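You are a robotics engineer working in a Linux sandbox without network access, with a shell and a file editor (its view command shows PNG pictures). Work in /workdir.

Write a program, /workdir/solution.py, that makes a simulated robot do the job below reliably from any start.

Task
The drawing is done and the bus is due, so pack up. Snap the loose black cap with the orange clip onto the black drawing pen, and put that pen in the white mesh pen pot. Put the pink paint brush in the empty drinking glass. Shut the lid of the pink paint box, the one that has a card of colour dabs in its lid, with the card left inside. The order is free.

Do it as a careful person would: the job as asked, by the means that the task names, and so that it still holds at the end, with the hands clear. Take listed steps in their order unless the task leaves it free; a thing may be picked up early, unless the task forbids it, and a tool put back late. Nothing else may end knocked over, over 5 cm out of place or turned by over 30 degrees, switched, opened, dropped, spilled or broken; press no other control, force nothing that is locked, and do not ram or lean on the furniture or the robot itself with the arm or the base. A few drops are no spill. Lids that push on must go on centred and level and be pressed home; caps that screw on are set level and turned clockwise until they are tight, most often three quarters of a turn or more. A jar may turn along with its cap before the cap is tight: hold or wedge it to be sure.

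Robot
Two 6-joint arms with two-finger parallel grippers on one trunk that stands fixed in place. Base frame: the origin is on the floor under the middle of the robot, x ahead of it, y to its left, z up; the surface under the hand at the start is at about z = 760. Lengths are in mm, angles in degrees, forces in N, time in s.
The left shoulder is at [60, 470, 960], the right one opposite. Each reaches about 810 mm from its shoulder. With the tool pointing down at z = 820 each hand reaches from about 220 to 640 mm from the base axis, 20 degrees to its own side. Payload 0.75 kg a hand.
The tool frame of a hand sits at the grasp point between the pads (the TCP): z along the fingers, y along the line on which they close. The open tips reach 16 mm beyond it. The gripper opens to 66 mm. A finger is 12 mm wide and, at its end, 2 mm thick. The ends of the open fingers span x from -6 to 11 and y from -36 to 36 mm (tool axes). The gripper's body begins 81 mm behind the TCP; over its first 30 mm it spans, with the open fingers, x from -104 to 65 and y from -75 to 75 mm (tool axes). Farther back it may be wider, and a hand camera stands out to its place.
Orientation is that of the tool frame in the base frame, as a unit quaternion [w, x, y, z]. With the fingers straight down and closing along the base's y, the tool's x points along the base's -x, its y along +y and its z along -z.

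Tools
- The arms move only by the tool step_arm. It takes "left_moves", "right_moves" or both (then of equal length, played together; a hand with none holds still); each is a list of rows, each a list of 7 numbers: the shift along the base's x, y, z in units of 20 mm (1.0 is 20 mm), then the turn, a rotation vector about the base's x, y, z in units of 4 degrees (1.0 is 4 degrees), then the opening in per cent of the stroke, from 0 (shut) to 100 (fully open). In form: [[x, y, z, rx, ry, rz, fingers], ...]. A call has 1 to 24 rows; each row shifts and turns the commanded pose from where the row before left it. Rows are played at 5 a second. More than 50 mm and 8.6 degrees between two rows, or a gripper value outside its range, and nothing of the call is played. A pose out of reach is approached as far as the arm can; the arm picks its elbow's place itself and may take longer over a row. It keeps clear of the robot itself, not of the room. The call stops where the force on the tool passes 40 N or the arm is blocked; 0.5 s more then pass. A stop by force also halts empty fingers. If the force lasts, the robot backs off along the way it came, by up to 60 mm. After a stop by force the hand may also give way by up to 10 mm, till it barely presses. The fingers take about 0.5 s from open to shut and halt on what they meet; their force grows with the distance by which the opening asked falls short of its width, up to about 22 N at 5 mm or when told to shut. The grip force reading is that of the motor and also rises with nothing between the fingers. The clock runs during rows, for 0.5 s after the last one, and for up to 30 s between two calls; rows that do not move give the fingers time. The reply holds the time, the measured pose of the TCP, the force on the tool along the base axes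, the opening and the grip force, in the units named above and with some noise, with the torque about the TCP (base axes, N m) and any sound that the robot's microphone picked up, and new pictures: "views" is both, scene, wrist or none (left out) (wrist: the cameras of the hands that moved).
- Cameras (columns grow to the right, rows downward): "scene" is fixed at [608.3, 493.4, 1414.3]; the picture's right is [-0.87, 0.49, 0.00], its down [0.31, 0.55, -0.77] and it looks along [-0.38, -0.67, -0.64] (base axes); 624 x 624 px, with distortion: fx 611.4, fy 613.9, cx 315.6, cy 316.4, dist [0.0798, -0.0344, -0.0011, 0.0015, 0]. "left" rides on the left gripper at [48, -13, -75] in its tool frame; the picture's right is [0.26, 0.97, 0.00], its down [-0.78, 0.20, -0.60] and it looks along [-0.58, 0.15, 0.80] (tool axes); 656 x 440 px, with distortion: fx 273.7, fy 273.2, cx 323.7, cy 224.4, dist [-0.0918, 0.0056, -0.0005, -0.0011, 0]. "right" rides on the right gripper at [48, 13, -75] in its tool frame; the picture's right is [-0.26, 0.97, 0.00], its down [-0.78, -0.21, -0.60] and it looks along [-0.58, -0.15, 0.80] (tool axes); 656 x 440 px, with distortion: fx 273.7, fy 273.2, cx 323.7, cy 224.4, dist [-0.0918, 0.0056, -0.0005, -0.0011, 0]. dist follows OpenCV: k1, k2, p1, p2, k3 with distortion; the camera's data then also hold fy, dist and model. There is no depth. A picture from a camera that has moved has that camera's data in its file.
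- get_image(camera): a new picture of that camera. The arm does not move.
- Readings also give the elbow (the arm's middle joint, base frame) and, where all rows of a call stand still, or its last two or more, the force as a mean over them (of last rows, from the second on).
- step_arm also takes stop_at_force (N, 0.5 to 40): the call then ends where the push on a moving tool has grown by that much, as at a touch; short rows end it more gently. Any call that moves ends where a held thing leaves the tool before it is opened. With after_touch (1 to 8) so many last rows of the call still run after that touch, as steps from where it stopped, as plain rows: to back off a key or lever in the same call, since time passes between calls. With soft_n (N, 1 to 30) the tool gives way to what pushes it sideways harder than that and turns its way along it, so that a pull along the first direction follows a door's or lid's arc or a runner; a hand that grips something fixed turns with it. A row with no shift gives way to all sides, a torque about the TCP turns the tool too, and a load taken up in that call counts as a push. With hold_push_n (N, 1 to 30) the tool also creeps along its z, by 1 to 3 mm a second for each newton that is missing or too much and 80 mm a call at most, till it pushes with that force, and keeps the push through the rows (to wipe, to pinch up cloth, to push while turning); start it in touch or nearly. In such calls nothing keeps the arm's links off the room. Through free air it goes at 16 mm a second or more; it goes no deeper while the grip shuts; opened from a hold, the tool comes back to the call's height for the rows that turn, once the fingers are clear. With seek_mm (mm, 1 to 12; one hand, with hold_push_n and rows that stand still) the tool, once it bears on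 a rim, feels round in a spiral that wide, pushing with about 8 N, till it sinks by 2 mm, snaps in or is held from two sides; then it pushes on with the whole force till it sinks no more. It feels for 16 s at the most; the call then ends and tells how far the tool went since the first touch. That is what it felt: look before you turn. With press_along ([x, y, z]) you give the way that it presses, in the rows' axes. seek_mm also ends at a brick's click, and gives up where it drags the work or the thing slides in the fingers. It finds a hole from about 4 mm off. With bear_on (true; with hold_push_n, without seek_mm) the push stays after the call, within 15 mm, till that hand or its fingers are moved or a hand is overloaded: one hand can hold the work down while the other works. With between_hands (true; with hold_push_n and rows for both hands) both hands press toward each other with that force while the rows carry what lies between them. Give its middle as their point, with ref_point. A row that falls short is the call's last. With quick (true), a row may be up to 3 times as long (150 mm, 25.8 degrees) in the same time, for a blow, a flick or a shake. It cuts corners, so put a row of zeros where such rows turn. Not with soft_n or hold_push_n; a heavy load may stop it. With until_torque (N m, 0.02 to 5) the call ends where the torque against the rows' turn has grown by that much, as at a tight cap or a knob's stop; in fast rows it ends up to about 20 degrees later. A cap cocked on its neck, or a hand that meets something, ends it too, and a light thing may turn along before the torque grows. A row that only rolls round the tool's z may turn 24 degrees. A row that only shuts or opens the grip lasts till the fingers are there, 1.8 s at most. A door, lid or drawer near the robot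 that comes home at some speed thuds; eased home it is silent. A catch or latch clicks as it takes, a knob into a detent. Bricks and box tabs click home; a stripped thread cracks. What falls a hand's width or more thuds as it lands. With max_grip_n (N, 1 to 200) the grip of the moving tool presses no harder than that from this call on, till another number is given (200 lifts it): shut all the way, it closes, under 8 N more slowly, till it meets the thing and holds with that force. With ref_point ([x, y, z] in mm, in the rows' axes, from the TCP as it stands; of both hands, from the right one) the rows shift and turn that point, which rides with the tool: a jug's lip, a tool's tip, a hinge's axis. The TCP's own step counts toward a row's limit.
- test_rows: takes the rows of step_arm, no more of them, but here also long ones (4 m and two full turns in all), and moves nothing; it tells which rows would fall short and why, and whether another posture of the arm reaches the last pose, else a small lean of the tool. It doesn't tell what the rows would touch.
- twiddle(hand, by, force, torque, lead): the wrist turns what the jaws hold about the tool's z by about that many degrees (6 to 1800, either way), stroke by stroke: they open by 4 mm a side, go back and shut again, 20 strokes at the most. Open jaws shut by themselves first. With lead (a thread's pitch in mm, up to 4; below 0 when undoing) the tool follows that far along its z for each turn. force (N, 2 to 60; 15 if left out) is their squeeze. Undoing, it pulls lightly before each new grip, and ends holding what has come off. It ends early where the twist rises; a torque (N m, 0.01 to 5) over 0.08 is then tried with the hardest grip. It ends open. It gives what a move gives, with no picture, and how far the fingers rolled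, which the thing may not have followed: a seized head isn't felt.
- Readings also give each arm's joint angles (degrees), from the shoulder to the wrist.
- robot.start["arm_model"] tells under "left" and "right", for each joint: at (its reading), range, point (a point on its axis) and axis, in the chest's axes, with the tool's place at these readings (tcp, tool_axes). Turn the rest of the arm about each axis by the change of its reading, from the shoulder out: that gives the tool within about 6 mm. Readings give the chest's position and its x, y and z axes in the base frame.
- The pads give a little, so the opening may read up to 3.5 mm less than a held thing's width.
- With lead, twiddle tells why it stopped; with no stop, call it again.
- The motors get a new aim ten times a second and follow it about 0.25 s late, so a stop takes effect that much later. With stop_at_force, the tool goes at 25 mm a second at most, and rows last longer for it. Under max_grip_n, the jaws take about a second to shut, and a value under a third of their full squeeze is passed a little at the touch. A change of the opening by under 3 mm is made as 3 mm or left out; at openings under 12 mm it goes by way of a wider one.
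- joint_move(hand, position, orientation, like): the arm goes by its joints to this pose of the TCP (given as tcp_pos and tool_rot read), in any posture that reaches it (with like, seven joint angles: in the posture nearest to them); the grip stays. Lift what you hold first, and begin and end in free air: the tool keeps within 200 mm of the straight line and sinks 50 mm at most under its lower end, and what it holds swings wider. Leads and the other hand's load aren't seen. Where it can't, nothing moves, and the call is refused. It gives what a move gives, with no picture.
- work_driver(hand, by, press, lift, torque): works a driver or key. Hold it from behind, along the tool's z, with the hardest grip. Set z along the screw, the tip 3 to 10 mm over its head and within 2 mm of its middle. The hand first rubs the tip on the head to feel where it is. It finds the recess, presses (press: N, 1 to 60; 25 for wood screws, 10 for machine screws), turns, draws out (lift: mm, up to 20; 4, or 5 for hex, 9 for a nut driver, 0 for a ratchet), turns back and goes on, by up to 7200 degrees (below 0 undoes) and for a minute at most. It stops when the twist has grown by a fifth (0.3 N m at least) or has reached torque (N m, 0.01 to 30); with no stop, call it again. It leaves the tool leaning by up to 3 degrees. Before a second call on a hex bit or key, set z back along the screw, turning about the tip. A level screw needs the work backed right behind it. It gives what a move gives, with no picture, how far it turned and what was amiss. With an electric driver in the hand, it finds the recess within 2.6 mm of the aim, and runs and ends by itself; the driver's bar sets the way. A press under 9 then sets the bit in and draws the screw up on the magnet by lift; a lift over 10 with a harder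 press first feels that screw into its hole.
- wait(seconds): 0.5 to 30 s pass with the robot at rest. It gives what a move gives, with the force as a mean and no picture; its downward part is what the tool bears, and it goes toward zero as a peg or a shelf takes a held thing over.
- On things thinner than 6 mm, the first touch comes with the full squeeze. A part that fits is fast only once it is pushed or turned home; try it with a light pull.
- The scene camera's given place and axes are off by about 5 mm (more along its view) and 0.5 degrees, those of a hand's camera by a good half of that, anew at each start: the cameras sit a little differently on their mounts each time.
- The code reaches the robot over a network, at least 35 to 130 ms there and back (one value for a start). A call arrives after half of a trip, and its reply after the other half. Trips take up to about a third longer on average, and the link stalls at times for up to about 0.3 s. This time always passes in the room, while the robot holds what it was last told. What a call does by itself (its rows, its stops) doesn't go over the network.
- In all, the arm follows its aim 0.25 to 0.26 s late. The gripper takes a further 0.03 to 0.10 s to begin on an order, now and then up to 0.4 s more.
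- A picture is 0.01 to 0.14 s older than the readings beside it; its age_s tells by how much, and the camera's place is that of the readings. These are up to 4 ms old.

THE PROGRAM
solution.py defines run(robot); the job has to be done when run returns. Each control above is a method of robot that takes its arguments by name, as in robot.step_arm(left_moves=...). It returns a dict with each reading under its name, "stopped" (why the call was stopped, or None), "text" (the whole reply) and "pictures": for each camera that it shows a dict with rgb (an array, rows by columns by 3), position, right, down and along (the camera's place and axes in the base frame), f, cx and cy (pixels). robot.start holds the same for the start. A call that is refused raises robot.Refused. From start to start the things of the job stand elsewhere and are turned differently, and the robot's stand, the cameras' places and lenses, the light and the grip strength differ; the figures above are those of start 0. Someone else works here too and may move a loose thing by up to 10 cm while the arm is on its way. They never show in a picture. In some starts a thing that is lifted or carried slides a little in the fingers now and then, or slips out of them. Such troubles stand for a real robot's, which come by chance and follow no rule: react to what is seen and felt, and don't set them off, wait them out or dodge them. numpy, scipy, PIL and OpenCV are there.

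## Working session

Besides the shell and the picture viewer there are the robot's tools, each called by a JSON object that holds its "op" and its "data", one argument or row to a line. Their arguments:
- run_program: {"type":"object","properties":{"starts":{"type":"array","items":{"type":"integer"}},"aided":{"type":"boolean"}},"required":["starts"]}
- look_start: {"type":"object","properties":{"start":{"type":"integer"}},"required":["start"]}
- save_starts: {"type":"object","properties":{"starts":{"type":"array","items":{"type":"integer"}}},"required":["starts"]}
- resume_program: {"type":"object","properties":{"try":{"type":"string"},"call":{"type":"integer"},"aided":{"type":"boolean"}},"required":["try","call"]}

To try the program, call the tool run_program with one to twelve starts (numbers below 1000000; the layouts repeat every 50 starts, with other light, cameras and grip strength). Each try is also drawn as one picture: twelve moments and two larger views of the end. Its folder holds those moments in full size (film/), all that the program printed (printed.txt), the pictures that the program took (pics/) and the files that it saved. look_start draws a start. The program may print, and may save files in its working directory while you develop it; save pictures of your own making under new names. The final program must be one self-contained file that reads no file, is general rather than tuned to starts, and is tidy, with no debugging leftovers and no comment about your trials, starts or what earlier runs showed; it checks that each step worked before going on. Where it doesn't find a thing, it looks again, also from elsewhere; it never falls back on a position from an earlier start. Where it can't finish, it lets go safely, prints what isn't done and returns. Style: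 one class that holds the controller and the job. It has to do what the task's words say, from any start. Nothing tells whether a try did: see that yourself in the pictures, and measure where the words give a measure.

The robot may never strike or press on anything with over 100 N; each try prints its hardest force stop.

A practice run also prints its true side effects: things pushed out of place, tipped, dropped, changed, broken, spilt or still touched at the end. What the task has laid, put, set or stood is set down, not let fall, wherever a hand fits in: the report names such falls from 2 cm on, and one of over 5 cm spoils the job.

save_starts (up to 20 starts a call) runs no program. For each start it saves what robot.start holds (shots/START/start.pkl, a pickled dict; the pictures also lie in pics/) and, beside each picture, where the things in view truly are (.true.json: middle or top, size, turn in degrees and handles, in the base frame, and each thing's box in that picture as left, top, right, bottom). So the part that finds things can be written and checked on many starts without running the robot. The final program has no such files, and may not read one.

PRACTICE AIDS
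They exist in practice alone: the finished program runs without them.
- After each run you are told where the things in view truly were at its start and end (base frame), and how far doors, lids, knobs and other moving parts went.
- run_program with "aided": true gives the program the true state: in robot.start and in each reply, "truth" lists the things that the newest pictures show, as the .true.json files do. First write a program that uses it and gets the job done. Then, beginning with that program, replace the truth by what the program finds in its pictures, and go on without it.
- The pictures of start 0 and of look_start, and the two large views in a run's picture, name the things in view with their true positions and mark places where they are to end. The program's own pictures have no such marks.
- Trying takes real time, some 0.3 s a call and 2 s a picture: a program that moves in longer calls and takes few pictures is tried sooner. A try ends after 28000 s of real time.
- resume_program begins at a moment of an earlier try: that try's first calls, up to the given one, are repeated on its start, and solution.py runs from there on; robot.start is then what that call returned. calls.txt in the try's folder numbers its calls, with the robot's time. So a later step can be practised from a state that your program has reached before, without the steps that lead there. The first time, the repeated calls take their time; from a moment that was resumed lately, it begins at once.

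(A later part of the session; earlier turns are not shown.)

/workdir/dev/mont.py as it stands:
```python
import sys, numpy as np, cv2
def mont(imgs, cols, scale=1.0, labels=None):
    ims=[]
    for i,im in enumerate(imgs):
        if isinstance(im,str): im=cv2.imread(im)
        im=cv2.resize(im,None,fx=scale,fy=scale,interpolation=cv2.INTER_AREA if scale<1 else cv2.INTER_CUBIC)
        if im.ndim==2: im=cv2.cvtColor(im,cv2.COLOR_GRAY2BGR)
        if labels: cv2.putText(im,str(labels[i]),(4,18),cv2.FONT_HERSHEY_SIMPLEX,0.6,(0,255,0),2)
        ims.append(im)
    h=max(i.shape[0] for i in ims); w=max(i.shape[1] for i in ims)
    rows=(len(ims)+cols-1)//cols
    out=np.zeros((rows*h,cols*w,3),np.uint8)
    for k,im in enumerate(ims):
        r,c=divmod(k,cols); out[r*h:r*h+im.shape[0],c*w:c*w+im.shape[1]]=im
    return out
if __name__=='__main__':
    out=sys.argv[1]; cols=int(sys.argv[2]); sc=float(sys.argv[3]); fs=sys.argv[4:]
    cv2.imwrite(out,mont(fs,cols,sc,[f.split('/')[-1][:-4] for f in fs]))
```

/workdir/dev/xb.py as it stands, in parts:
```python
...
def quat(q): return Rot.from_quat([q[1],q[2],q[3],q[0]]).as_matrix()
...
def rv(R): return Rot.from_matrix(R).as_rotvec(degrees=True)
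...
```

{"op": "run_program", "data": {
  "starts": [0,4],
  "aided": true
}}

```text
start 0: the program ran to its end; ended at 182 s after 53 calls; force stops 0; side effects: none; picture: runs/004_start0/film.png
truly, at the start (base frame, mm): black drawing pen middle [480.0, -103.0, 765.0], turned 0.0 degrees; pen pot middle [560.0, -130.0, 809.0], turned -90.0 degrees; round paint brush middle [390.0, -248.0, 763.0], turned -69.0 degrees; drinking glass middle [484.0, -276.0, 813.0], turned 173.0 degrees; new paint box lid middle [489.0, 80.0, 836.0], turned to 112.7 degrees (shut 0.0, open 185.0); new umber paint pan middle [375.0, 92.0, 775.0], turned -90.0 degrees; new olive paint pan middle [375.0, 74.0, 775.0], turned -90.0 degrees; new sap green paint pan middle [375.0, 111.0, 775.0], turned -90.0 degrees; new sepia paint pan middle [375.0, 55.0, 775.0], turned -90.0 degrees; new sienna paint pan middle [375.0, 130.0, 775.0], turned -90.0 degrees; colour swatch card middle [487.0, 80.0, 834.0], turned -90.0 degrees; new slate paint pan middle [375.0, 37.0, 775.0], turned -90.0 degrees; new indigo paint pan middle [396.0, 92.0, 775.0], turned -90.0 degrees; new turquoise paint pan middle [396.0, 74.0, 775.0], turned -90.0 degrees; new black paint pan middle [375.0, 18.0, 775.0], turned -90.0 degrees; new sky blue paint pan middle [396.0, 111.0, 775.0], turned -90.0 degrees
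truly, at the end (base frame, mm): black drawing pen middle [480.0, -103.0, 765.0], turned 0.0 degrees; pen pot middle [560.0, -130.0, 809.0], turned -90.0 degrees; round paint brush middle [390.0, -248.0, 763.0], turned -69.0 degrees; drinking glass middle [484.0, -276.0, 813.0], turned 173.0 degrees; new paint box lid middle [489.0, 80.0, 836.0], turned to 112.7 degrees (shut 0.0, open 185.0); glass water jug middle [459.0, 447.0, 873.0], turned -90.0 degrees; desk lamp plug middle [390.0, -410.0, 772.0], turned -90.0 degrees; new sienna paint pan middle [375.0, 130.0, 775.0], turned -90.0 degrees; new teal paint pan middle [396.0, 130.0, 775.0], turned -90.0 degrees; new sap green paint pan middle [375.0, 111.0, 775.0], turned -90.0 degrees; new rose red paint pan middle [416.0, 130.0, 775.0], turned -90.0 degrees; new sky blue paint pan middle [396.0, 111.0, 775.0], turned -90.0 degrees; new umber paint pan middle [375.0, 92.0, 775.0], turned -90.0 degrees; new vermilion paint pan middle [416.0, 111.0, 775.0], turned -90.0 degrees; new sand paint pan middle [437.0, 130.0, 775.0], turned -90.0 degrees; new indigo paint pan middle [396.0, 92.0, 775.0], turned -90.0 degrees
truly, parts that move: new paint box lid turns from 0 (shut) to 185 (open) degrees: 112.7 at the start, 112.7 to 112.7 on the way, 112.7 at the end
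 2.1, -4.0] t 117.2 
right  lag [ -2.8  -4.4 -21.2] [-1.52  1.52  0.25] dq [-0.22  1.66  0.78  0.91 -0.39 -0.82] F [11.6, 21.4, -3.4] t 119.8 
right  lag [2.4 0.4 1.6] [-0.23 -0.11  0.23] dq [-0.1   0.45 -0.69 -0.25  0.31 -0.34] F [8.2, 7.1, 3.9] t 123.6 
left  lag [-2.1  6.5  2.1] [-0.54  0.52  0.4 ] dq [-0.67 -1.27  1.67  0.89 -0.38 -0.64] F [-9.3, 10.8, -0.7] t 126.9 
left  lag [-1.5  4.9  2.1] [-0.07  1.67  0.39] dq [-0.74 -0.46  0.2   1.46  1.   -0.92] F [-9.3, 12.8, -2.2] t 130.3 
left  lag [-3.   4.4 -9.6] [ 1.01  2.29 -0.32] dq [-0.64  0.96  0.07  2.14  0.84 -2.24] F [11.0, -14.9, -2.6] t 132.7 
left  lag [-2.7  4.4  1.8] [-0.55 -0.23 -0.32] dq [-0.22 -1.43  2.07  0.32 -1.1  -0.8 ] F [-13.6, 13.2, -3.3] t 136.0 
left  lag [-0.5  4.5 -7. ] [ 0.98  1.15 -0.1 ] dq [-0.56  0.47  0.41  1.32 -0.15 -1.56] F [6.9, -14.3, -3.1] t 139.0 
left  lag [-1.9  2.5  1.8] [-0.38  0.7   0.24] dq [-0.27 -1.01  1.48  0.81 -0.39  0.04] F [-18.0, 25.9, -5.8] t 141.6 
left  lag [-1.9  2.9 -4.5] [ 0.57  1.8  -0.76] dq [-0.82  0.56 -0.22  2.82  1.48 -3.42] F [9.9, -13.0, -2.0] t 144.2 
left  lag [-1.9  6.4  2. ] [-0.12  1.5   0.47] dq [-0.72 -0.96  0.94  1.44  0.4  -0.88] F [-8.9, 17.5, -2.3] t 147.0 
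left  lag [-1.9  3.7 -6.7] [ 1.04  1.43 -0.97] dq [-0.56  0.6   0.16  1.79  0.59 -2.73] F [8.0, -13.7, -2.0] t 149.9 
left  lag [-0.9  3.2  6. ] [-0.5  -0.24 -0.69] dq [-0.41 -1.32  0.77  1.03 -0.   -1.82] F [-3.4, 3.8, 3.2] t 152.5 
left  lag [-1.3  4.9  1.2] [-0.24  1.5   0.29] dq [-0.69 -0.74  0.72  1.49  0.2  -1.04] F [-8.8, 18.7, -0.4] t 156.3 
left  lag [ -1.8   5.1 -12.3] [ 1.19  0.61 -0.16] dq [-0.12  0.84  1.09 -0.16 -0.64 -0.03] F [9.3, -15.7, -3.3] t 160.3 
left  lag [-2.5  3.4 -8.3] [ 0.46  1.85 -0.15] dq [-0.55  0.75  0.45  1.23  0.48 -1.1 ] F [-6.1, 4.5, -6.9] t 163.4 
left  lag [-0.5  3.9  0.8] [-0.5   1.43  0.33] dq [-0.75 -0.43  0.65  1.32  0.3  -0.51] F [-17.9, 21.1, -5.2] t 165.8 
left  lag [-0.1  4.5 -6.5] [ 1.18  0.63 -0.15] dq [-0.37  0.51  0.41  0.66 -0.02 -1.09] F [5.1, -13.7, -3.7] t 169.2 
left  lag [-4.2  3.   2.3] [-0.31  1.47 -0.32] dq [-0.55 -0.32  0.19  0.28  1.81 -0.07] F [-11.8, 4.1, 0.6] t 172.2 
left  lag [-1.8  4.2 -0.2] [-0.51  0.84 -0.08] dq [-0.44 -0.95  1.53  0.95 -0.78 -0.66] F [-9.4, 16.7, -1.4] t 175.3 
left  lag [-3.4  2.1  1.3] [ 0.    1.57 -0.05] dq [-0.3  -0.24  0.03  1.27  0.92 -0.77] F [-13.9, 19.6, -5.0] t 178.5 
left  lag [ 0.6 -3.2  1.3] [-0.34 -0.   -0.34] dq [ 0.24  0.35 -0.55  0.26 -0.03 -0.09] F [9.3, -9.5, 5.5] t 182.3

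start 4: the program ran to its end; ended at 179 s after 53 calls; force stops 0; side effects: none; picture: runs/004_start4/film.png
truly, at the start (base frame, mm): black drawing pen middle [480.0, -53.0, 765.0], turned 0.0 degrees; pen pot middle [560.0, -80.0, 809.0], turned -90.0 degrees; round paint brush middle [324.0, -149.0, 763.0], turned 103.0 degrees; drinking glass middle [507.0, -198.0, 813.0], turned -49.0 degrees; new paint box lid middle [489.0, 130.0, 836.0], turned to 112.7 degrees (shut 0.0, open 185.0); colour swatch card middle [487.0, 130.0, 834.0], turned -90.0 degrees; new umber paint pan middle [375.0, 142.0, 775.0], turned -90.0 degrees; new olive paint pan middle [375.0, 124.0, 775.0], turned -90.0 degrees; new sap green paint pan middle [375.0, 161.0, 775.0], turned -90.0 degrees; new sepia paint pan middle [375.0, 105.0, 775.0], turned -90.0 degrees; new sienna paint pan middle [375.0, 180.0, 775.0], turned -90.0 degrees; new indigo paint pan middle [396.0, 142.0, 775.0], turned -90.0 degrees; new turquoise paint pan middle [396.0, 124.0, 775.0], turned -90.0 degrees; new slate paint pan middle [375.0, 87.0, 775.0], turned -90.0 degrees; new sky blue paint pan middle [396.0, 161.0, 775.0], turned -90.0 degrees; new mint green paint pan middle [396.0, 105.0, 775.0], turned -90.0 degrees
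truly, at the end (base frame, mm): black drawing pen middle [480.0, -53.0, 765.0], turned 0.0 degrees; pen pot middle [560.0, -80.0, 809.0], turned -90.0 degrees; round paint brush middle [324.0, -149.0, 763.0], turned 103.0 degrees; drinking glass middle [507.0, -198.0, 813.0], turned -49.0 degrees; new paint box lid middle [489.0, 130.0, 836.0], turned to 112.7 degrees (shut 0.0, open 185.0); rosemary sprig middle [438.0, 494.0, 884.0], turned -91.0 degrees; rosemary sprig middle [441.0, 465.0, 879.0], turned -85.0 degrees; rosemary sprig middle [458.0, 461.0, 833.0], turned -90.0 degrees; desk lamp plug middle [390.0, -360.0, 772.0], turned -90.0 degrees; new sienna paint pan middle [375.0, 180.0, 775.0], turned -90.0 degrees; glass water jug middle [459.0, 497.0, 873.0], turned -90.0 degrees; new sap green paint pan middle [375.0, 161.0, 775.0], turned -90.0 degrees; new teal paint pan middle [396.0, 180.0, 775.0], turned -90.0 degrees; new sky blue paint pan middle [396.0, 161.0, 775.0], turned -90.0 degrees; new umber paint pan middle [375.0, 142.0, 775.0], turned -90.0 degrees; new rose red paint pan middle [416.0, 180.0, 775.0], turned -90.0 degrees
truly, parts that move: new paint box lid turns from 0 (shut) to 185 (open) degrees: 112.7 at the start, 112.7 to 112.7 on the way, 112.7 at the end
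3.6, 27.1, -1.5] t 115.9 
right  lag [ -1.9  -5.5 -19.8] [-2.12  1.08  0.32] dq [-0.17  1.49  0.62  0.96 -0.17 -1.04] F [6.8, 20.6, -5.8] t 117.8 
right  lag [ 1.4  2.4 -2.7] [-0.57  0.92  0.11] dq [ 0.05  1.17 -0.48  0.18  0.38 -0.06] F [0.8, 2.7, -7.2] t 121.6 
left  lag [2.1 1.8 7.6] [-0.48  0.35 -0.51] dq [-0.9  -1.34 -0.17  2.01  0.13 -3.1 ] F [0.9, -2.1, 5.1] t 124.5 
left  lag [-1.6  0.6  3.6] [-0.43  0.63  0.07] dq [-0.18 -0.44  0.01  0.71  0.42 -0.3 ] F [-12.7, 16.6, -4.0] t 127.1 
left  lag [-2.7  1.4 -2.9] [ 0.55  1.81 -0.67] dq [-0.53  0.53 -0.5   1.8   1.94 -2.17] F [10.0, -8.9, -2.0] t 129.7 
left  lag [-0.7  3.2  4.2] [-0.41  1.34  0.25] dq [-0.72 -0.69 -0.08  1.55  0.74 -1.4 ] F [-7.7, 13.2, -0.9] t 132.4 
left  lag [-2.3  2.9 -5.2] [ 0.59  1.52 -0.42] dq [-0.56  0.5   0.11  1.93  0.62 -2.27] F [8.9, -12.2, -2.9] t 135.4 
left  lag [-3.2  2.7  4.6] [-0.26 -0.11 -0.55] dq [-0.11 -1.29  0.79  0.7   0.26 -1.16] F [-5.7, 5.1, 3.0] t 137.9 
left  lag [-2.   3.1  2.6] [-0.51  1.55  0.33] dq [-0.66 -0.7   0.22  1.8   0.46 -1.34] F [-2.8, 5.6, 2.3] t 141.7 
left  lag [-1.2  3.1 -8.8] [ 1.17  0.62 -0.05] dq [-0.05  0.96  0.31 -0.12  0.04 -0.05] F [8.3, -11.3, -3.8] t 145.7 
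left  lag [-3.1  1.9 -4.9] [ 0.21  1.32 -0.37] dq [-0.29  0.4   0.39  0.9   0.42 -0.99] F [-4.1, 2.5, -6.5] t 148.8 
left  lag [-1.3  2.7  1.2] [-0.4   1.19  0.31] dq [-0.56 -0.26  0.23  1.07  0.54 -0.49] F [-13.8, 14.0, -2.9] t 151.2 
left  lag [-0.8  2.3 -3.9] [ 1.05  0.55 -0.18] dq [-0.13  0.46 -0.02  0.92  0.36 -1.29] F [6.1, -12.2, -4.5] t 154.5 
left  lag [-3.   2.6  2.5] [-0.68  0.21 -0.4 ] dq [-0.09 -1.23  1.42  0.5  -0.8  -0.51] F [-9.6, 12.3, -0.4] t 156.7 
left  lag [-2.9  0.3  2.3] [-0.17  1.4   0.  ] dq [-0.24 -0.07 -0.49  1.25  1.09 -0.83] F [-7.8, 10.0, -2.7] t 159.9 
left  lag [-1.1  1.8  2.4] [ 0.06 -0.35 -0.39] dq [ 0.16 -0.66  0.69 -0.38 -0.17 -0.06] F [-7.4, 14.8, -1.8] t 164.4 
left  lag [-2.1 -1.1  1.8] [-0.48 -0.26 -0.09] dq [ 0.21 -0.62  0.69  0.15 -0.59  0.08] F [-13.4, 12.7, -0.6] t 166.6 
left  lag [-0.4  1.2  1.2] [ 0.07 -0.16 -0.59] dq [ 0.06 -0.47  0.61 -0.25 -0.3  -0.4 ] F [-7.7, 16.6, -2.0] t 168.8 
left  lag [ -1.8  -0.9 -12.4] [ 0.99  2.03 -0.07] dq [-0.18  1.91 -0.66  1.04  0.64 -0.66] F [1.5, -3.8, -5.9] t 172.7 
left  lag [-0.2  1.4  1.7] [-0.51  0.08 -0.32] dq [-0.18 -0.68  0.77  0.26 -0.57 -0.47] F [-10.0, 16.8, -2.7] t 175.7 
left  lag [ 3.8 -5.8  2.7] [ 0.11  0.23 -0.  ] dq [ 0.34  1.45 -1.77  0.07  0.57  0.34] F [6.9, -8.0, 3.1] t 178.6
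```

```bash
cd /workdir; head -36 runs/004_start0/printed.txt; cd runs/004_start0/pics; python3 /workdir/dev/mont.py /workdir/view/m0.png 4 0.6 $(ls *right.png | tail -n 6) $(ls *left.png | tail -n 6)
```

```text
[6.04431381e+01 1.74408503e+01 6.29654942e+01 1.59927054e-02
 1.00261640e+02 6.03313039e+01] [60.5, 17.5, 0.0, 62.9, -0.1, 100.3, 60.3]
[3.97208472e+01 3.78251582e+00 8.68780206e+01 2.79247925e-02
 8.99117354e+01 3.96060732e+01] [39.7, 3.8, 0.0, 86.9, 0.1, 89.9, 39.5]
left  lag [ 1.5 -2.   5.2] [-0.23  0.11  0.23] dq [-0.08  0.48 -1.41  0.25  0.86  0.16] F [9.7, -9.8, 5.1] t 2.6 
right  lag [-4.  -3.8  0.3] [-0.16  1.46 -0.49] dq [-0.34 -0.35  0.56  0.99  0.9  -0.12] F [-14.1, -15.6, 0.0] t 6.1 
right wait1 lag [-3.7 -3.4  0.5] [-0.24  1.38 -0.49] dq [-0.29 -0.26  0.36  0.88  1.01 -0.03] F [-12.2, -13.4, 0.7] t 7.7 
right wait1 lag [-3.6 -2.9  0.6] [-0.    1.46 -0.16] dq [-0.35 -0.26  0.35  1.1   0.91 -0.47] F [-11.5, -12.7, 0.2] t 9.2 
right wait2 lag [-3.4 -2.5  0.6] [-0.    1.46 -0.16] dq [-0.34 -0.17  0.19  1.1   0.97 -0.46] F [-9.7, -10.4, 0.3] t 11.8 
right wait4 lag [-3.2 -2.1  0.3] [-0.    1.46 -0.16] dq [-0.32 -0.07  0.07  1.1   0.99 -0.44] F [-7.5, -8.1, 1.1] t 16.4 
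right wait8 lag [-2.9 -1.7 -0.1] [ 0.08  1.38 -0.08] dq [-0.31 -0.03  0.08  1.1   0.83 -0.52] F [-10.4, -10.7, -1.2] t 24.9 
right wait16 lag [-2.2 -1.3 -0.3] [-0.    1.46 -0.16] dq [-0.34  0.23 -0.32  1.1   1.09 -0.46] F [-3.4, -3.2, 0.3] t 41.5 
right  lag [ -2.5  -1.8 -17.7] [-1.54  3.    0.  ] dq [-0.39  2.4  -0.61  1.15  1.38 -0.53] F [-3.0, -2.6, -8.3] t 42.8 
right wait1 lag [ -2.1  -1.6 -17. ] [-1.38  2.84  0.  ] dq [-0.4   2.29 -0.56  1.14  1.22 -0.55] F [-1.3, -0.7, -8.0] t 44.4 
right wait1 lag [ -2.   -1.4 -16.3] [-1.3   2.75  0.  ] dq [-0.39  2.22 -0.58  1.14  1.19 -0.54] F [-0.8, 0.6, -6.5] t 45.9 
right wait2 lag [ -1.6  -1.1 -15.2] [-1.22  2.67  0.  ] dq [-0.4   2.2  -0.77  1.13  1.28 -0.54] F [0.1, 1.2, -4.8] t 48.5 
right wait4 lag [ -1.5  -0.9 -13.7] [-1.13  2.59  0.  ] dq [-0.39  2.11 -0.9   1.13  1.39 -0.53] F [2.2, 3.6, -3.8] t 53.0 
right wait8 lag [ -1.2  -1.  -11.9] [-1.05  2.51  0.  ] dq [-0.42  1.99 -1.04  1.12  1.54 -0.56] F [6.8, 5.6, -1.1] t 61.6 
right wait16 lag [-1.2 -1.2 -9.6] [-0.81  2.27 -0.16] dq [-0.43  1.6  -0.84  1.11  1.38 -0.4 ] F [4.2, 3.8, -1.1] t 78.2 
right  lag [ -1.5  -2.4 -16.8] [-1.33  1.86  0.6 ] dq [-0.45  1.95 -0.23  1.89  0.81 -2.11] F [12.0, 14.7, -3.7] t 80.7 
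right  lag [-3.2 -2.1 -1.2] [ 0.07  1.18 -0.03] dq [-0.22 -0.26  0.69  1.09  0.29 -0.39] F [-14.3, -19.4, -3.4] t 82.7 
right  lag [ -5.6  -3.  -21.7] [-1.21  1.95  0.62] dq [-0.06  1.83  0.82  1.13 -0.08 -1.24] F [12.3, 14.9, -4.1] t 84.9 
right  lag [-1.2 -4.1 -1.2] [0.22 0.17 0.04] dq [-0.17 -0.84  1.77  0.23 -1.09 -0.1 ] F [-8.1, -17.4, -0.8] t 87.5 
right  lag [  0.3  -3.  -18.5] [-1.63  0.9   0.15] dq [-0.29  1.81  0.23  0.47 -0.4  -0.58] F [7.2, 19.0, -3.3] t 89.4 
right  lag [ -4.2  -3.7 -14.9] [-0.96  1.49  0.35] dq [-0.15  0.83  1.14  1.3  -0.62 -0.94] F [-2.8, -7.5, -6.4] t 91.7 
right  lag [-1.5 -1.3  3.6] [0.54 0.13 0.38] dq [-0.17 -0.73  0.68  1.02 -0.15 -1.13] F [1.5, 1.1, 6.0] t 93.9 
right  lag [-1.1 -3.1 -1.8] [ 0.11 -0.02  0.02] dq [-0.04 -1.39  3.01 -0.03 -1.72  0.24] F [-12.2, -28.1, -3.4] t 96.5 
right  lag [ -3.   -2.2 -23.1] [-1.47  1.26 -0.43] dq [ 0.13  1.92  0.7   0.08 -0.79  0.36] F [16.7, 22.4, -2.6] t 98.6 
right  lag [  0.1  -3.4 -16.9] [-1.25  1.16  0.08] dq [-0.43  1.66  0.33  1.22 -0.59 -1.19] F [8.9, 17.1, -4.7] t 101.0 
right  lag [-3.4 -2.6 -1.3] [0.11 0.13 0.55] dq [ 0.09 -1.01  2.1   0.23 -1.18 -0.36] F [-9.5, -16.8, -0.3] t 103.2 
right  lag [-3.8 -3.1 -1.5] [-0.08  1.48  0.18] dq [-0.26 -0.53  1.06  1.42  0.15 -0.7 ] F [-13.7, -25.0, -3.0] t 106.2 
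right  lag [ -3.8  -2.9 -19.8] [-1.65  1.67  0.79] dq [-0.13  1.76  0.37  1.2   0.08 -1.44] F [11.5, 21.0, -2.2] t 108.5 
right  lag [-4.2 -2.  -1.5] [0.09 0.65 0.17] dq [ 0.05 -0.64  1.38  0.67 -0.49 -0.23] F [-10.4, -16.7, -2.5] t 110.3 
right  lag [ -1.9  -3.5 -17.9] [-1.52  2.01  0.58] dq [-0.52  1.65  0.23  2.16  0.16 -2.21] F [9.8, 18.5, -2.4] t 112.1 
right  lag [-2.8 -2.7 -1.4] [-0.05 -0.21  0.03] dq [ 0.15 -1.    2.05 -0.14 -1.15 -0.1 ] F [-15.5, -20.5, -3.6] t 115.2 
right  lag [  0.4  -3.3 -15.2] [-1.04  0.16 -0.17] dq [-0.06  0.69  1.54 -0.41 -1.2   0.32] F [2.9, 2.1, -4.0] t 117.2 
```

View /workdir/view/m0.png

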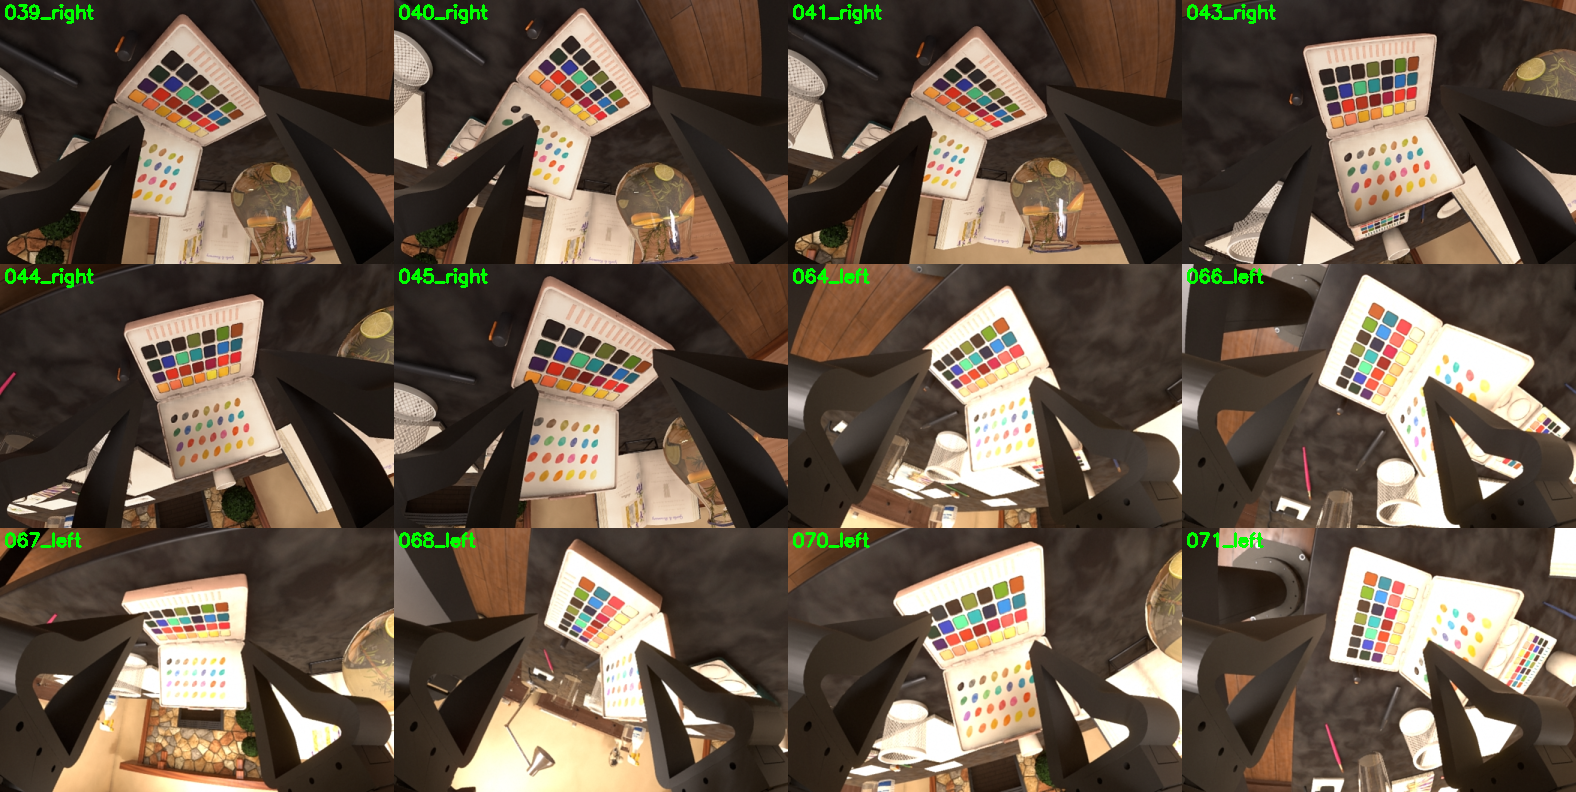

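```bash
cd /workdir; cat > dev/pnp.py <<'E'
import sys; sys.path.insert(0,'/workdir/dev')
from xb import *
import cv2
def KD(p): return np.array([[p['f'],0,p['cx']],[0,p['fy'],p['cy']],[0,0,1.]]),np.array(p['dist'],float)
def RC(p): 
    R=np.array([p['right'],p['down'],p['along']]).T
    u,_,v=np.linalg.svd(R); return u@v,np.array(p['position'],float)
def proj(p,R,C,P):
    K,D=KD(p); Q=(np.asarray(P,float).reshape(-1,3)-C)@R
    return cv2.projectPoints(Q,np.zeros(3),np.zeros(3),K,D)[0][:,0]
def blobs(rgb):
    mn=cv2.GaussianBlur(rgb.min(2).astype(np.float32),(0,0),0.6)
    bg=cv2.morphologyEx(mn,cv2.MORPH_CLOSE,np.ones((41,41),np.uint8))
    out=[]
    for th in (0.6,):
        m=(mn<bg*th).astype(np.uint8)
        n,lab,st,cen=cv2.connectedComponentsWithStats(m,connectivity=4)
        for i in range(1,n):
            if 25<st[i,4]<2500 and st[i,4]>0.45*st[i,2]*st[i,3]: out.append((*cen[i],st[i,4]))
    return np.array(out)
def truepose(p,truth,off):
    K,D=KD(p); R,C=RC(p)
    G=np.array([[375.3+20.6*i+off[0],18.2+18.55*j+off[1],779] for i in range(4) for j in range(7)])
    T=[(t['centre'][:2]+[779],[(t['box'][0]+t['box'][2])/2,(t['box'][1]+t['box'][3])/2]) for t in truth if 'new' in t['name'] and ' pan' in t['name'] and 'box' in t]
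    if len(T)<3: return None
    d=np.median(np.array([t[1] for t in T])-proj(p,R,C,[t[0] for t in T]),0)
    B=blobs(p['rgb']); uv=proj(p,R,C,G)+d
    r=cv2.Rodrigues(R.T)[0]; t=(-R.T@C).reshape(3,1)
    for tol in (7,5,3,2,1.5):
        dd=np.linalg.norm(uv[:,None]-B[None,:,:2],axis=2); k=dd.argmin(1); ok=dd.min(1)<tol
        if ok.sum()<10: return None
        _,r,t=cv2.solvePnP(G[ok],B[k[ok],:2].copy(),K,D,r,t,True)
        Rt=cv2.Rodrigues(r)[0].T; Ct=-Rt@t[:,0]; uv=proj(p,Rt,Ct,G)
    return Rt,Ct,G[ok],B[k[ok],:2],np.sqrt(np.mean((uv[ok]-B[k[ok],:2])**2))
if __name__=='__main__':
  for run,off in [('004_start0',(0,0)),('004_start4',(0,50))]:
    log=pickle.load(open(f'/workdir/runs/{run}/log.pkl','rb')); data=[]
    for d in log[1:]:
        for h,p in d.get('pictures',{}).items():
            res=truepose(p,d['truth'],off)
            if res is None: continue
            Rt,Ct,G,U,e=res; R,C=RC(p); Rtool=quat(d[h+'_tool_rot']); tcp=np.array(d[h+'_tcp_pos'])
            E=Rt@R.T
            tt=Ct+E@(tcp-C)
            q=d[h+'_joint angles']; 
            print(h[0],len(G),round(e,2),'rot base',np.round(rv(E),1),'tool',np.round(Rtool.T@rv(E),1),'tcp',np.round(tt-tcp,1),'tool',np.round(Rtool.T@(tt-tcp),1),'q',np.round(q[:2]+q[3:]).astype(int))
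            data.append(dict(h=h,p={k:v for k,v in p.items() if k!='rgb'},G=G,U=U,q=q[:2]+q[3:],tcp=tcp,Rtool=Rtool,cmd=d['cmd'][h]))
    pickle.dump(data,open(f'/workdir/dev/cal_{run}.pkl','wb'))
E
python3 dev/pnp.py
```

```text
(no output)
```

```bash
cd /workdir; python3 - <<'E'
import sys; sys.path.insert(0,'dev')
from pnp import *
log=pickle.load(open('runs/004_start0/log.pkl','rb'))
d=log[20]; print(d.keys()); print(d['pictures'].keys()); print(d['truth'][:8])
print(len(blobs(d['pictures']['right']['rgb'])))
E
```

```text
dict_keys(['stopped', 'text', 't', 'left_tcp_pos', 'left_tool_rot', 'left_contact_force', 'left_mean force', 'left_ft_torque', 'left_grip_width', 'left_grip_force', 'left_joint angles', 'left_elbow', 'right_tcp_pos', 'right_tool_rot', 'right_contact_force', 'right_mean force', 'right_ft_torque', 'right_grip_width', 'right_grip_force', 'right_joint angles', 'right_elbow', "right joints allow a turn about the tool's z of", 'chest position', 'chest axes', 'truth', 'pictures', 'args', 'cmd'])
dict_keys(['right'])
[{'name': 'black drawing pen', 'centre': [480.0, -103.0, 765.0], 'size': [10.0, 10.0, 127.0], 'yaw': 0.0, 'tilt': 90, 'foot_top_z': [760.0, 770.0]}, {'name': 'pen pot', 'centre': [560.0, -130.0, 809.0], 'size': [80.0, 80.0, 98.0], 'yaw': -90.0, 'tilt': 0, 'foot_top_z': [760.0, 858.0]}, {'name': 'round paint brush', 'centre': [390.0, -248.0, 763.0], 'size': [190.0, 8.0, 7.0], 'yaw': -69.0, 'tilt': 1, 'foot_top_z': [758.0, 768.0]}, {'name': 'drinking glass', 'centre': [484.0, -276.0, 813.0], 'size': [74.0, 72.0, 105.0], 'yaw': 173.0, 'tilt': 0, 'foot_top_z': [760.0, 865.0]}, {'name': 'new paint box lid', 'centre': [489.0, 80.0, 836.0], 'handles': [[508.0, 80.0, 892.0]], 'moves': 'turns', 'axis': [0.0, 1.0, 0.0], 'pivot': [460.0, 160.0, 782.0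], 'now': 112.7, 'shut_open': [0.0, 185.0]}, {'name': 'new black paint pan', 'centre': [375.0, 18.0, 775.0], 'size': [15.0, 17.0, 8.0], 'yaw': -90.0, 'tilt': 0, 'foot_top_z': [771.0, 779.0]}, {'name': 'new slate paint pan', 'centre': [375.0, 37.0, 775.0], 'size': [15.0, 17.0, 8.0], 'yaw': -90.0, 'tilt': 0, 'foot_top_z': [771.0, 779.0]}, {'name': 'new sepia paint pan', 'centre': [375.0, 55.0, 775.0], 'size': [15.0, 17.0, 8.0], 'yaw': -90.0, 'tilt': 0, 'foot_top_z': [771.0, 779.0]}]
76
```

```bash
cd /workdir; python3 - <<'E'
import re
s=open('dev/pnp.py').read()
a=s.index("    T=[(t['centre']"); b=s.index("    r=cv2.Rodrigues(R.T)")
s=s[:a]+'''    B=blobs(p['rgb']); uv=proj(p,R,C,G); best=(-1,None)
    col=np.array([p['rgb'][int(b[1]),int(b[0])] for b in B],float)
    dark=np.zeros(28); dark[[0,1,2,4,7,11]]=1
    bd=(col.max(1)<120)
    for g in range(28):
        for b in B:
            d=b[:2]-uv[g]
            if np.hypot(*d)>60: continue
            for ang in (-4,-2,0,2,4):
                c,s_=np.cos(np.radians(ang)),np.sin(np.radians(ang))
                u=(uv-uv[g])@np.array([[c,s_],[-s_,c]])+b[:2]
                dd=np.linalg.norm(u[:,None]-B[None,:,:2],axis=2); k=dd.argmin(1)
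                sc=(np.exp(-dd.min(1)**2/30)*(1+(bd[k]==dark))).sum()
                if sc>best[0]: best=(sc,u)
    uv=best[1]
'''+s[b:]
open('dev/pnp.py','w').write(s)
E
python3 dev/pnp.py
```

```text
r 22 0.13 rot base [ 0.6  0.5 -0.9] tool [-0.1 -0.4  1.1] tcp [ 8.6  8.4 -8.2] tool [-5.3 -5.3 12.4] q [ 53  23  99  18  31 -30]
r 23 0.11 rot base [ 0.5  0.4 -0.9] tool [-0.2 -0.4  1. ] tcp [  5.5 -10.7 -10.5] tool [12.3 -7.4  7. ] q [ 53  38  65  10  64 -31]
r 25 0.09 rot base [ 0.3  0.2 -1. ] tool [ 0.  -0.4  1. ] tcp [ 5.6  7.5 -9.7] tool [-5.4 -4.2 11.6] q [ 49  37  75  24  53 -24]
r 20 0.21 rot base [ 0.7  0.7 -0.6] tool [-0.6  0.2  0.9] tcp [-10.3   1.6  -9.1] tool [11.5  5.2  5.8] q [ 64  37  73 -11  48  43]
r 27 0.12 rot base [ 0.8  0.5 -0.5] tool [-0.6 -0.1  0.9] tcp [11.   3.  -8.3] tool [-5.  -4.3 12.5] q [ 69  29  88 -25  42  44]
r 25 0.13 rot base [ 0.8  0.5 -0.5] tool [-0.5 -0.4  0.8] tcp [ 9.5  5.5 -9.1] tool [-4.9 -4.8 12.5] q [ 64  29  84 -12  47   2]
r 18 0.1 rot base [ 0.6  0.3 -0.9] tool [-0.1 -0.4  1. ] tcp [  8.6 -12.1  -9.6] tool [  6.9 -15.7   4.2] q [54 30 85 14 40 -5]
r 20 0.12 rot base [ 0.6  0.6 -0.7] tool [-0.5  0.4  0.8] tcp [-11.2  -1.  -10.6] tool [13.4  1.3  7.6] q [ 65  52  41 -10  76  53]
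r 22 0.11 rot base [ 0.2  0.2 -0.9] tool [-0.1 -0.2  0.9] tcp [  6.7 -14.3 -10.9] tool [  3.5 -18.2   5.1] q [53 42 67 15 56 14]
r 12 0.08 rot base [ 0.6  0.7 -0.7] tool [-0.4 -0.   1.1] tcp [10.   5.7 -6.7] tool [-5.3 -4.  11.5] q [ 65  24 101 -21  26  28]
r 23 0.11 rot base [ 0.5  0.5 -0.7] tool [-0.5  0.1  0.9] tcp [  9.6 -16.2 -10. ] tool [  5.6 -18.5   9. ] q [63 42 59 -8 65 26]
r 23 0.1 rot base [ 0.6  0.2 -0.7] tool [-0.1 -0.4  0.8] tcp [  6.5 -12.3 -10.3] tool [13.5 -4.3  9.9] q [ 61  45  54  -8  70 -27]
r 22 0.11 rot base [ 0.7  0.2 -0.8] tool [-0.2 -0.4  0.9] tcp [ 8.2  5.4 -9.6] tool [-5.  -4.2 12.1] q [60 34 78 -2 49  0]
r 23 0.17 rot base [ 0.6  0.4 -0.8] tool [-0.4 -0.4  0.9] tcp [  7.8   5.2 -10.5] tool [-5.2 -4.5 12.3] q [60 36 64 -1 66 -6]
r 24 0.15 rot base [ 0.8  0.4 -0.6] tool [-0.4 -0.5  0.9] tcp [ 9.3  5.7 -9.2] tool [-4.8 -4.7 12.6] q [62 27 88 -8 42  2]
r 27 0.11 rot base [ 0.4  0.6 -0.9] tool [-0.4  0.2  1. ] tcp [  6.7   1.8 -11.9] tool [-6.1 -3.5 11.8] q [55 40 59 12 66 39]
r 27 0.12 rot base [ 0.6  0.6 -0.7] tool [-0.4  0.4  0.9] tcp [  8.7  -0.6 -10.6] tool [-5.9 -3.5 11.9] q [65 40 60 -7 65 60]
r 19 0.13 rot base [ 0.7  0.2 -0.8] tool [-0.4 -0.4  0.9] tcp [  8.7 -14.4 -10.3] tool [  7.1 -16.9   7.3] q [60 37 74 -2 48 16]
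l 23 0.27 rot base [-1.5  1.4  2.7] tool [ 1.7  0.1 -2.9] tcp [3.1 2.  3.1] tool [-2.   2.9 -3.4] q [47 22 89  6 62 14]
l 23 0.25 rot base [-1.5  0.9  2.7] tool [ 1.2 -1.2 -2.7] tcp [2.9 0.7 3.6] tool [ 1.3  3.3 -3. ] q [ 54  30  74 -11  79 -36]
l 24 0.14 rot base [-1.2  0.8  2.8] tool [ 0.7 -0.3 -3. ] tcp [ 0.8 -0.1  4.4] tool [-1.2  1.4 -4.1] q [ 54  18 102 -10  48  -6]
l 22 0.12 rot base [-0.1  1.2  2.9] tool [ 0.3  0.8 -3. ] tcp [ 2.9 -0.7  4.8] tool [-2.7 -1.4 -4.8] q [46 27 79  9 71 42]
l 24 0.12 rot base [-2.   1.1  2.4] tool [ 1.   0.1 -3.2] tcp [0.2 0.6 3.7] tool [-1.3  1.5 -3.2] q [ 66  11 115 -35  42  49]
l 24 0.16 rot base [-0.8  0.3  2.7] tool [ 1.3 -0.2 -2.5] tcp [ 3.4 -0.3  4.4] tool [-1.   3.3 -4.3] q [ 56  47  42  -9 105  -2]
l 22 0.12 rot base [-1.2  1.1  2.8] tool [ 0.2 -0.3 -3.2] tcp [0.8 0.9 3.9] tool [-1.3  1.2 -3.7] q [ 47   4 121   7  30 -16]
l 24 0.18 rot base [-1.9  0.5  2.5] tool [ 1.1 -1.1 -2.8] tcp [1.7 0.5 3.9] tool [ 1.   2.7 -3.1] q [ 60  30  78 -19  75 -19]
l 21 0.12 rot base [-1.4  1.   2.8] tool [ 0.7 -0.1 -3.2] tcp [0.9 0.5 4. ] tool [-1.6  1.2 -3.6] q [ 55  10 111 -10  40  17]
l 24 0.23 rot base [-1.4  1.8  2.6] tool [ 0.7  0.7 -3.3] tcp [2.2 1.  4.9] tool [-3.5  0.1 -4.2] q [ 51  12 111  -1  32  43]
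l 25 0.14 rot base [-1.4  0.3  2.7] tool [ 1.  -0.5 -2.8] tcp [ 1.1 -0.6  4.1] tool [-0.3  2.2 -3.7] q [ 60  33  77 -20  74 -11]
l 24 0.23 rot base [-1.1  1.1  2.9] tool [ 0.1  1.  -3.2] tcp [ 1.1 -0.7  5.1] tool [-2.6 -1.1 -4.4] q [ 60  22  97 -19  50  74]
l 23 0.14 rot base [-0.8  0.7  2.9] tool [ 0.7 -0.4 -3. ] tcp [1.7 0.5 3.6] tool [-1.1  1.4 -3.6] q [46 18 92  5 63 -8]
l 23 0.08 rot base [-0.8 -0.1  2.8] tool [ 0.5 -1.  -2.7] tcp [1.6 0.4 3.5] tool [ 0.7  1.4 -3.5] q [ 49  42  51  -2  98 -31]
l 24 0.16 rot base [-2.   1.3  2.5] tool [ 0.7  0.4 -3.3] tcp [-0.1  0.4  4.1] tool [-1.8  0.7 -3.6] q [ 68   9 120 -41  36  68]
l 20 0.12 rot base [-0.1  1.5  2.7] tool [-0.1 -0.4 -3. ] tcp [1.8 1.8 3.4] tool [-0.7  1.3 -4. ] q [ 26  17 108  42  52 -80]
l 21 0.13 rot base [-1.   0.4  2.8] tool [ 0.8  0.4 -2.9] tcp [ 1.3 -1.1  4.4] tool [-2.   0.9 -4.2] q [ 59  33  77 -15  72  29]
l 22 0.09 rot base [-1.  -0.6  2.7] tool [ 0.1 -0.7 -2.9] tcp [-0.4 -0.5  3.7] tool [ 0.4  0.1 -3.8] q [ 57  34  64 -13  89 -33]
r 22 0.18 rot base [1.1 1.9 0. ] tool [-1.9 -0.4  1.1] tcp [ 4.1 -2.5  0.5] tool [ 0.5 -4.7 -0.9] q [ 57  29  87  12  35 -22]
r 24 0.1 rot base [1.4 2.4 1. ] tool [-2.8 -1.  -0.3] tcp [ 1.5 -2.6  1.5] tool [ 1.8 -1.8 -2.2] q [ 56  49  43   9  74 -26]
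r 23 0.16 rot base [1.8 2.  0.5] tool [-2.7 -0.6  0.3] tcp [ 2.2 -1.   2.8] tool [-1.2 -1.6 -3.1] q [ 52  46  60  21  59 -17]
r 27 0.28 rot base [0.6 2.6 0.4] tool [-1.7  2.   0.5] tcp [ 4.1 -3.3 -0.5] tool [-1.9 -4.9  0.8] q [ 66  47  54 -11  58  44]
r 22 0.14 rot base [ 0.1  2.2 -0.1] tool [-1.4  1.6  0.7] tcp [ 4.9 -4.5 -2. ] tool [ 0.4 -6.5  2.6] q [ 71  38  73 -23  49  42]
r 27 0.15 rot base [0.5 2.8 0.3] tool [-2.7  0.6  0.6] tcp [ 3.8 -4.1 -1. ] tool [ 2.7 -4.9  1. ] q [ 66  38  68 -12  55   3]
r 26 0.16 rot base [1.4 1.9 0.4] tool [-2.3  0.1  0.7] tcp [ 3.6 -2.2  0.9] tool [-1.1 -3.9 -1.3] q [58 38 70 11 46  2]
r 25 0.21 rot base [ 0.1  1.9 -0.7] tool [-1.2  0.8  1.4] tcp [ 7.6 -4.9 -2.3] tool [ 3.4 -8.1  2.9] q [ 67  29  94 -28  27  20]
r 24 0.12 rot base [1.6 2.1 0.7] tool [-2.5  1.   0.1] tcp [ 2.4 -1.4  2.7] tool [-1.8 -1.6 -3. ] q [56 49 48 13 64 19]
r 17 0.12 rot base [ 0.3  1.8 -0.3] tool [-1.3  0.8  1. ] tcp [ 6.1 -4.7 -2.1] tool [ 1.3 -7.5  2.1] q [ 67  31  88 -20  33  28]
r 24 0.28 rot base [ 0.8  2.3 -0.2] tool [-2.  -0.1  1.4] tcp [ 5.5 -3.6  0. ] tool [ 1.8 -6.3 -0.4] q [ 60  30  89   4  29 -17]
r 27 0.17 rot base [1.  2.5 0.6] tool [-2.7  0.4  0.4] tcp [ 3.4 -3.1 -0.7] tool [ 1.3 -4.5  0.4] q [63 41 61 -3 57  2]
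r 26 0.16 rot base [1.2 2.7 1. ] tool [-3.1  0.  -0.3] tcp [ 1.8 -3.6 -0.1] tool [ 2.5 -3.2 -0.4] q [62 48 41 -1 77 -4]
r 27 0.14 rot base [0.5 2.5 0.1] tool [-2.3  0.7  0.8] tcp [ 3.7 -3.6 -0.7] tool [ 1.9 -4.8  0.6] q [65 36 74 -9 49  4]
r 25 0.14 rot base [1.5 2.1 1.2] tool [-2.   1.9 -0.4] tcp [ 2.2 -2.2  2.3] tool [-1.9 -1.7 -2.9] q [58 54 32 10 78 45]
r 27 0.24 rot base [0.8 3.  1.2] tool [-1.3  3.1 -0.4] tcp [ 4.5 -3.1  1.1] tool [-4.4 -3.4 -0.8] q [67 55 30 -6 80 61]
r 25 0.2 rot base [1.  2.4 0.5] tool [-2.5  1.   0.4] tcp [ 3.2 -2.8 -0. ] tool [-0.3 -4.2 -0.2] q [63 47 57 -3 57 19]
r 26 0.15 rot base [-0.   1.8 -0.6] tool [-0.6  1.4  1. ] tcp [ 6.9 -5.4 -2.4] tool [-0.1 -8.4  3.5] q [ 73  36  83 -35  39  57]
l 26 0.15 rot base [ 0.5 -0.8  0.2] tool [-0.9 -0.2  0.2] tcp [ 0.8 -0.   2.9] tool [-1.8  1.1 -2.2] q [ 62   2 125 -36  38  46]
l 26 0.17 rot base [ 1.6 -0.7  0.8] tool [-1.2  1.1 -0.9] tcp [1.6 1.1 3.7] tool [ 0.9  2.4 -3.3] q [53 36 62 -9 95 -4]
l 26 0.23 rot base [ 1.   0.6 -0.3] tool [0.1 1.1 0.3] tcp [-1.7  1.   0.3] tool [ 1.5 -0.9 -1.1] q [ 41  -1 128  12  30 -26]
l 27 0.12 rot base [ 0.7 -0.8  0.4] tool [-0.8  0.7 -0.3] tcp [1.9 2.8 3.9] tool [ 3.2  3.  -2.7] q [ 57  22  90 -20  70 -21]
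l 23 0.17 rot base [ 1.1 -0.1  0.1] tool [-0.8  0.7  0.2] tcp [-0.6  0.6  1.3] tool [ 0.4  0.1 -1.5] q [ 50   4 120  -8  37  12]
l 25 0.15 rot base [ 1.3  0.4 -0. ] tool [-1.2  0.7  0.2] tcp [-1.3 -1.3  1.4] tool [ 0.7 -1.9 -1.2] q [ 46   6 120   3  30  35]
l 27 0.12 rot base [ 0.8 -0.9  0.4] tool [-1.   0.7 -0.3] tcp [1.  1.9 3.8] tool [ 2.1  2.5 -3. ] q [ 57  25  90 -21  68 -12]
l 25 0.14 rot base [ 1.3 -0.2  0.4] tool [-1.3 -0.3  0.1] tcp [ 1.3 -1.6  3.4] tool [-2.2 -1.9 -2.7] q [ 57  15 107 -19  46  72]
l 23 0.11 rot base [ 1.4 -0.1  0.3] tool [-1.   1.  -0.2] tcp [-0.8  2.3  1.3] tool [ 2.1  0.7 -1.6] q [ 42  12 102   6  60 -14]
l 26 0.11 rot base [ 1.4 -0.6  0.6] tool [-0.7  1.2 -0.8] tcp [0.3 3.4 3. ] tool [ 3.8  0.8 -2.4] q [ 46  33  67  -3  90 -34]
l 24 0.14 rot base [ 0.4 -0.8  0.2] tool [-0.8 -0.5  0.2] tcp [ 1.  -1.2  2.4] tool [-2.5 -0.4 -1.3] q [ 64   2 129 -43  33  67]
l 24 0.18 rot base [ 1.4 -0.6  0.5] tool [-1.5  0.4 -0.3] tcp [ 1.2 -0.3  3.5] tool [-1.5  1.2 -3.2] q [ 56  25  90 -16  66  28]
l 25 0.09 rot base [ 0.9 -1.1  0.6] tool [-0.9  1.  -0.7] tcp [0.9 3.5 3.3] tool [ 4.2  1.2 -2.3] q [ 53  26  78 -14  82 -35]
l 27 0.25 rot base [ 1.6 -0.8  0.9] tool [-1.5 -1.2 -0.5] tcp [ 3.6 -2.9  3.4] tool [-3.6 -3.7 -2.6] q [ 64  26  83 -21  73  89]
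l 22 0.09 rot base [ 2.  -0.7  0.5] tool [-2.  -0.8 -0.6] tcp [ 0.4 -0.4  2.2] tool [-0.2 -0.3 -2.2] q [47 34 75 -1 76 51]
l 25 0.16 rot base [ 1.8 -1.1  1. ] tool [-1.6 -1.5 -0.8] tcp [ 3.2 -2.6  2.6] tool [-2.8 -3.1 -2.3] q [ 62  34  72 -18  81  86]
l 26 0.13 rot base [ 1.3 -0.5  0.6] tool [-0.9  1.  -0.6] tcp [1.9 2.1 4. ] tool [ 1.7  3.2 -3.3] q [ 53  26  79 -11  82 -10]
l 23 0.12 rot base [ 2.  -0.9  0.8] tool [-2.2 -0.2 -0.9] tcp [ 1.7 -1.4  3.4] tool [-2.1 -0.1 -3.4] q [ 57  32  71 -11  86  44]
```

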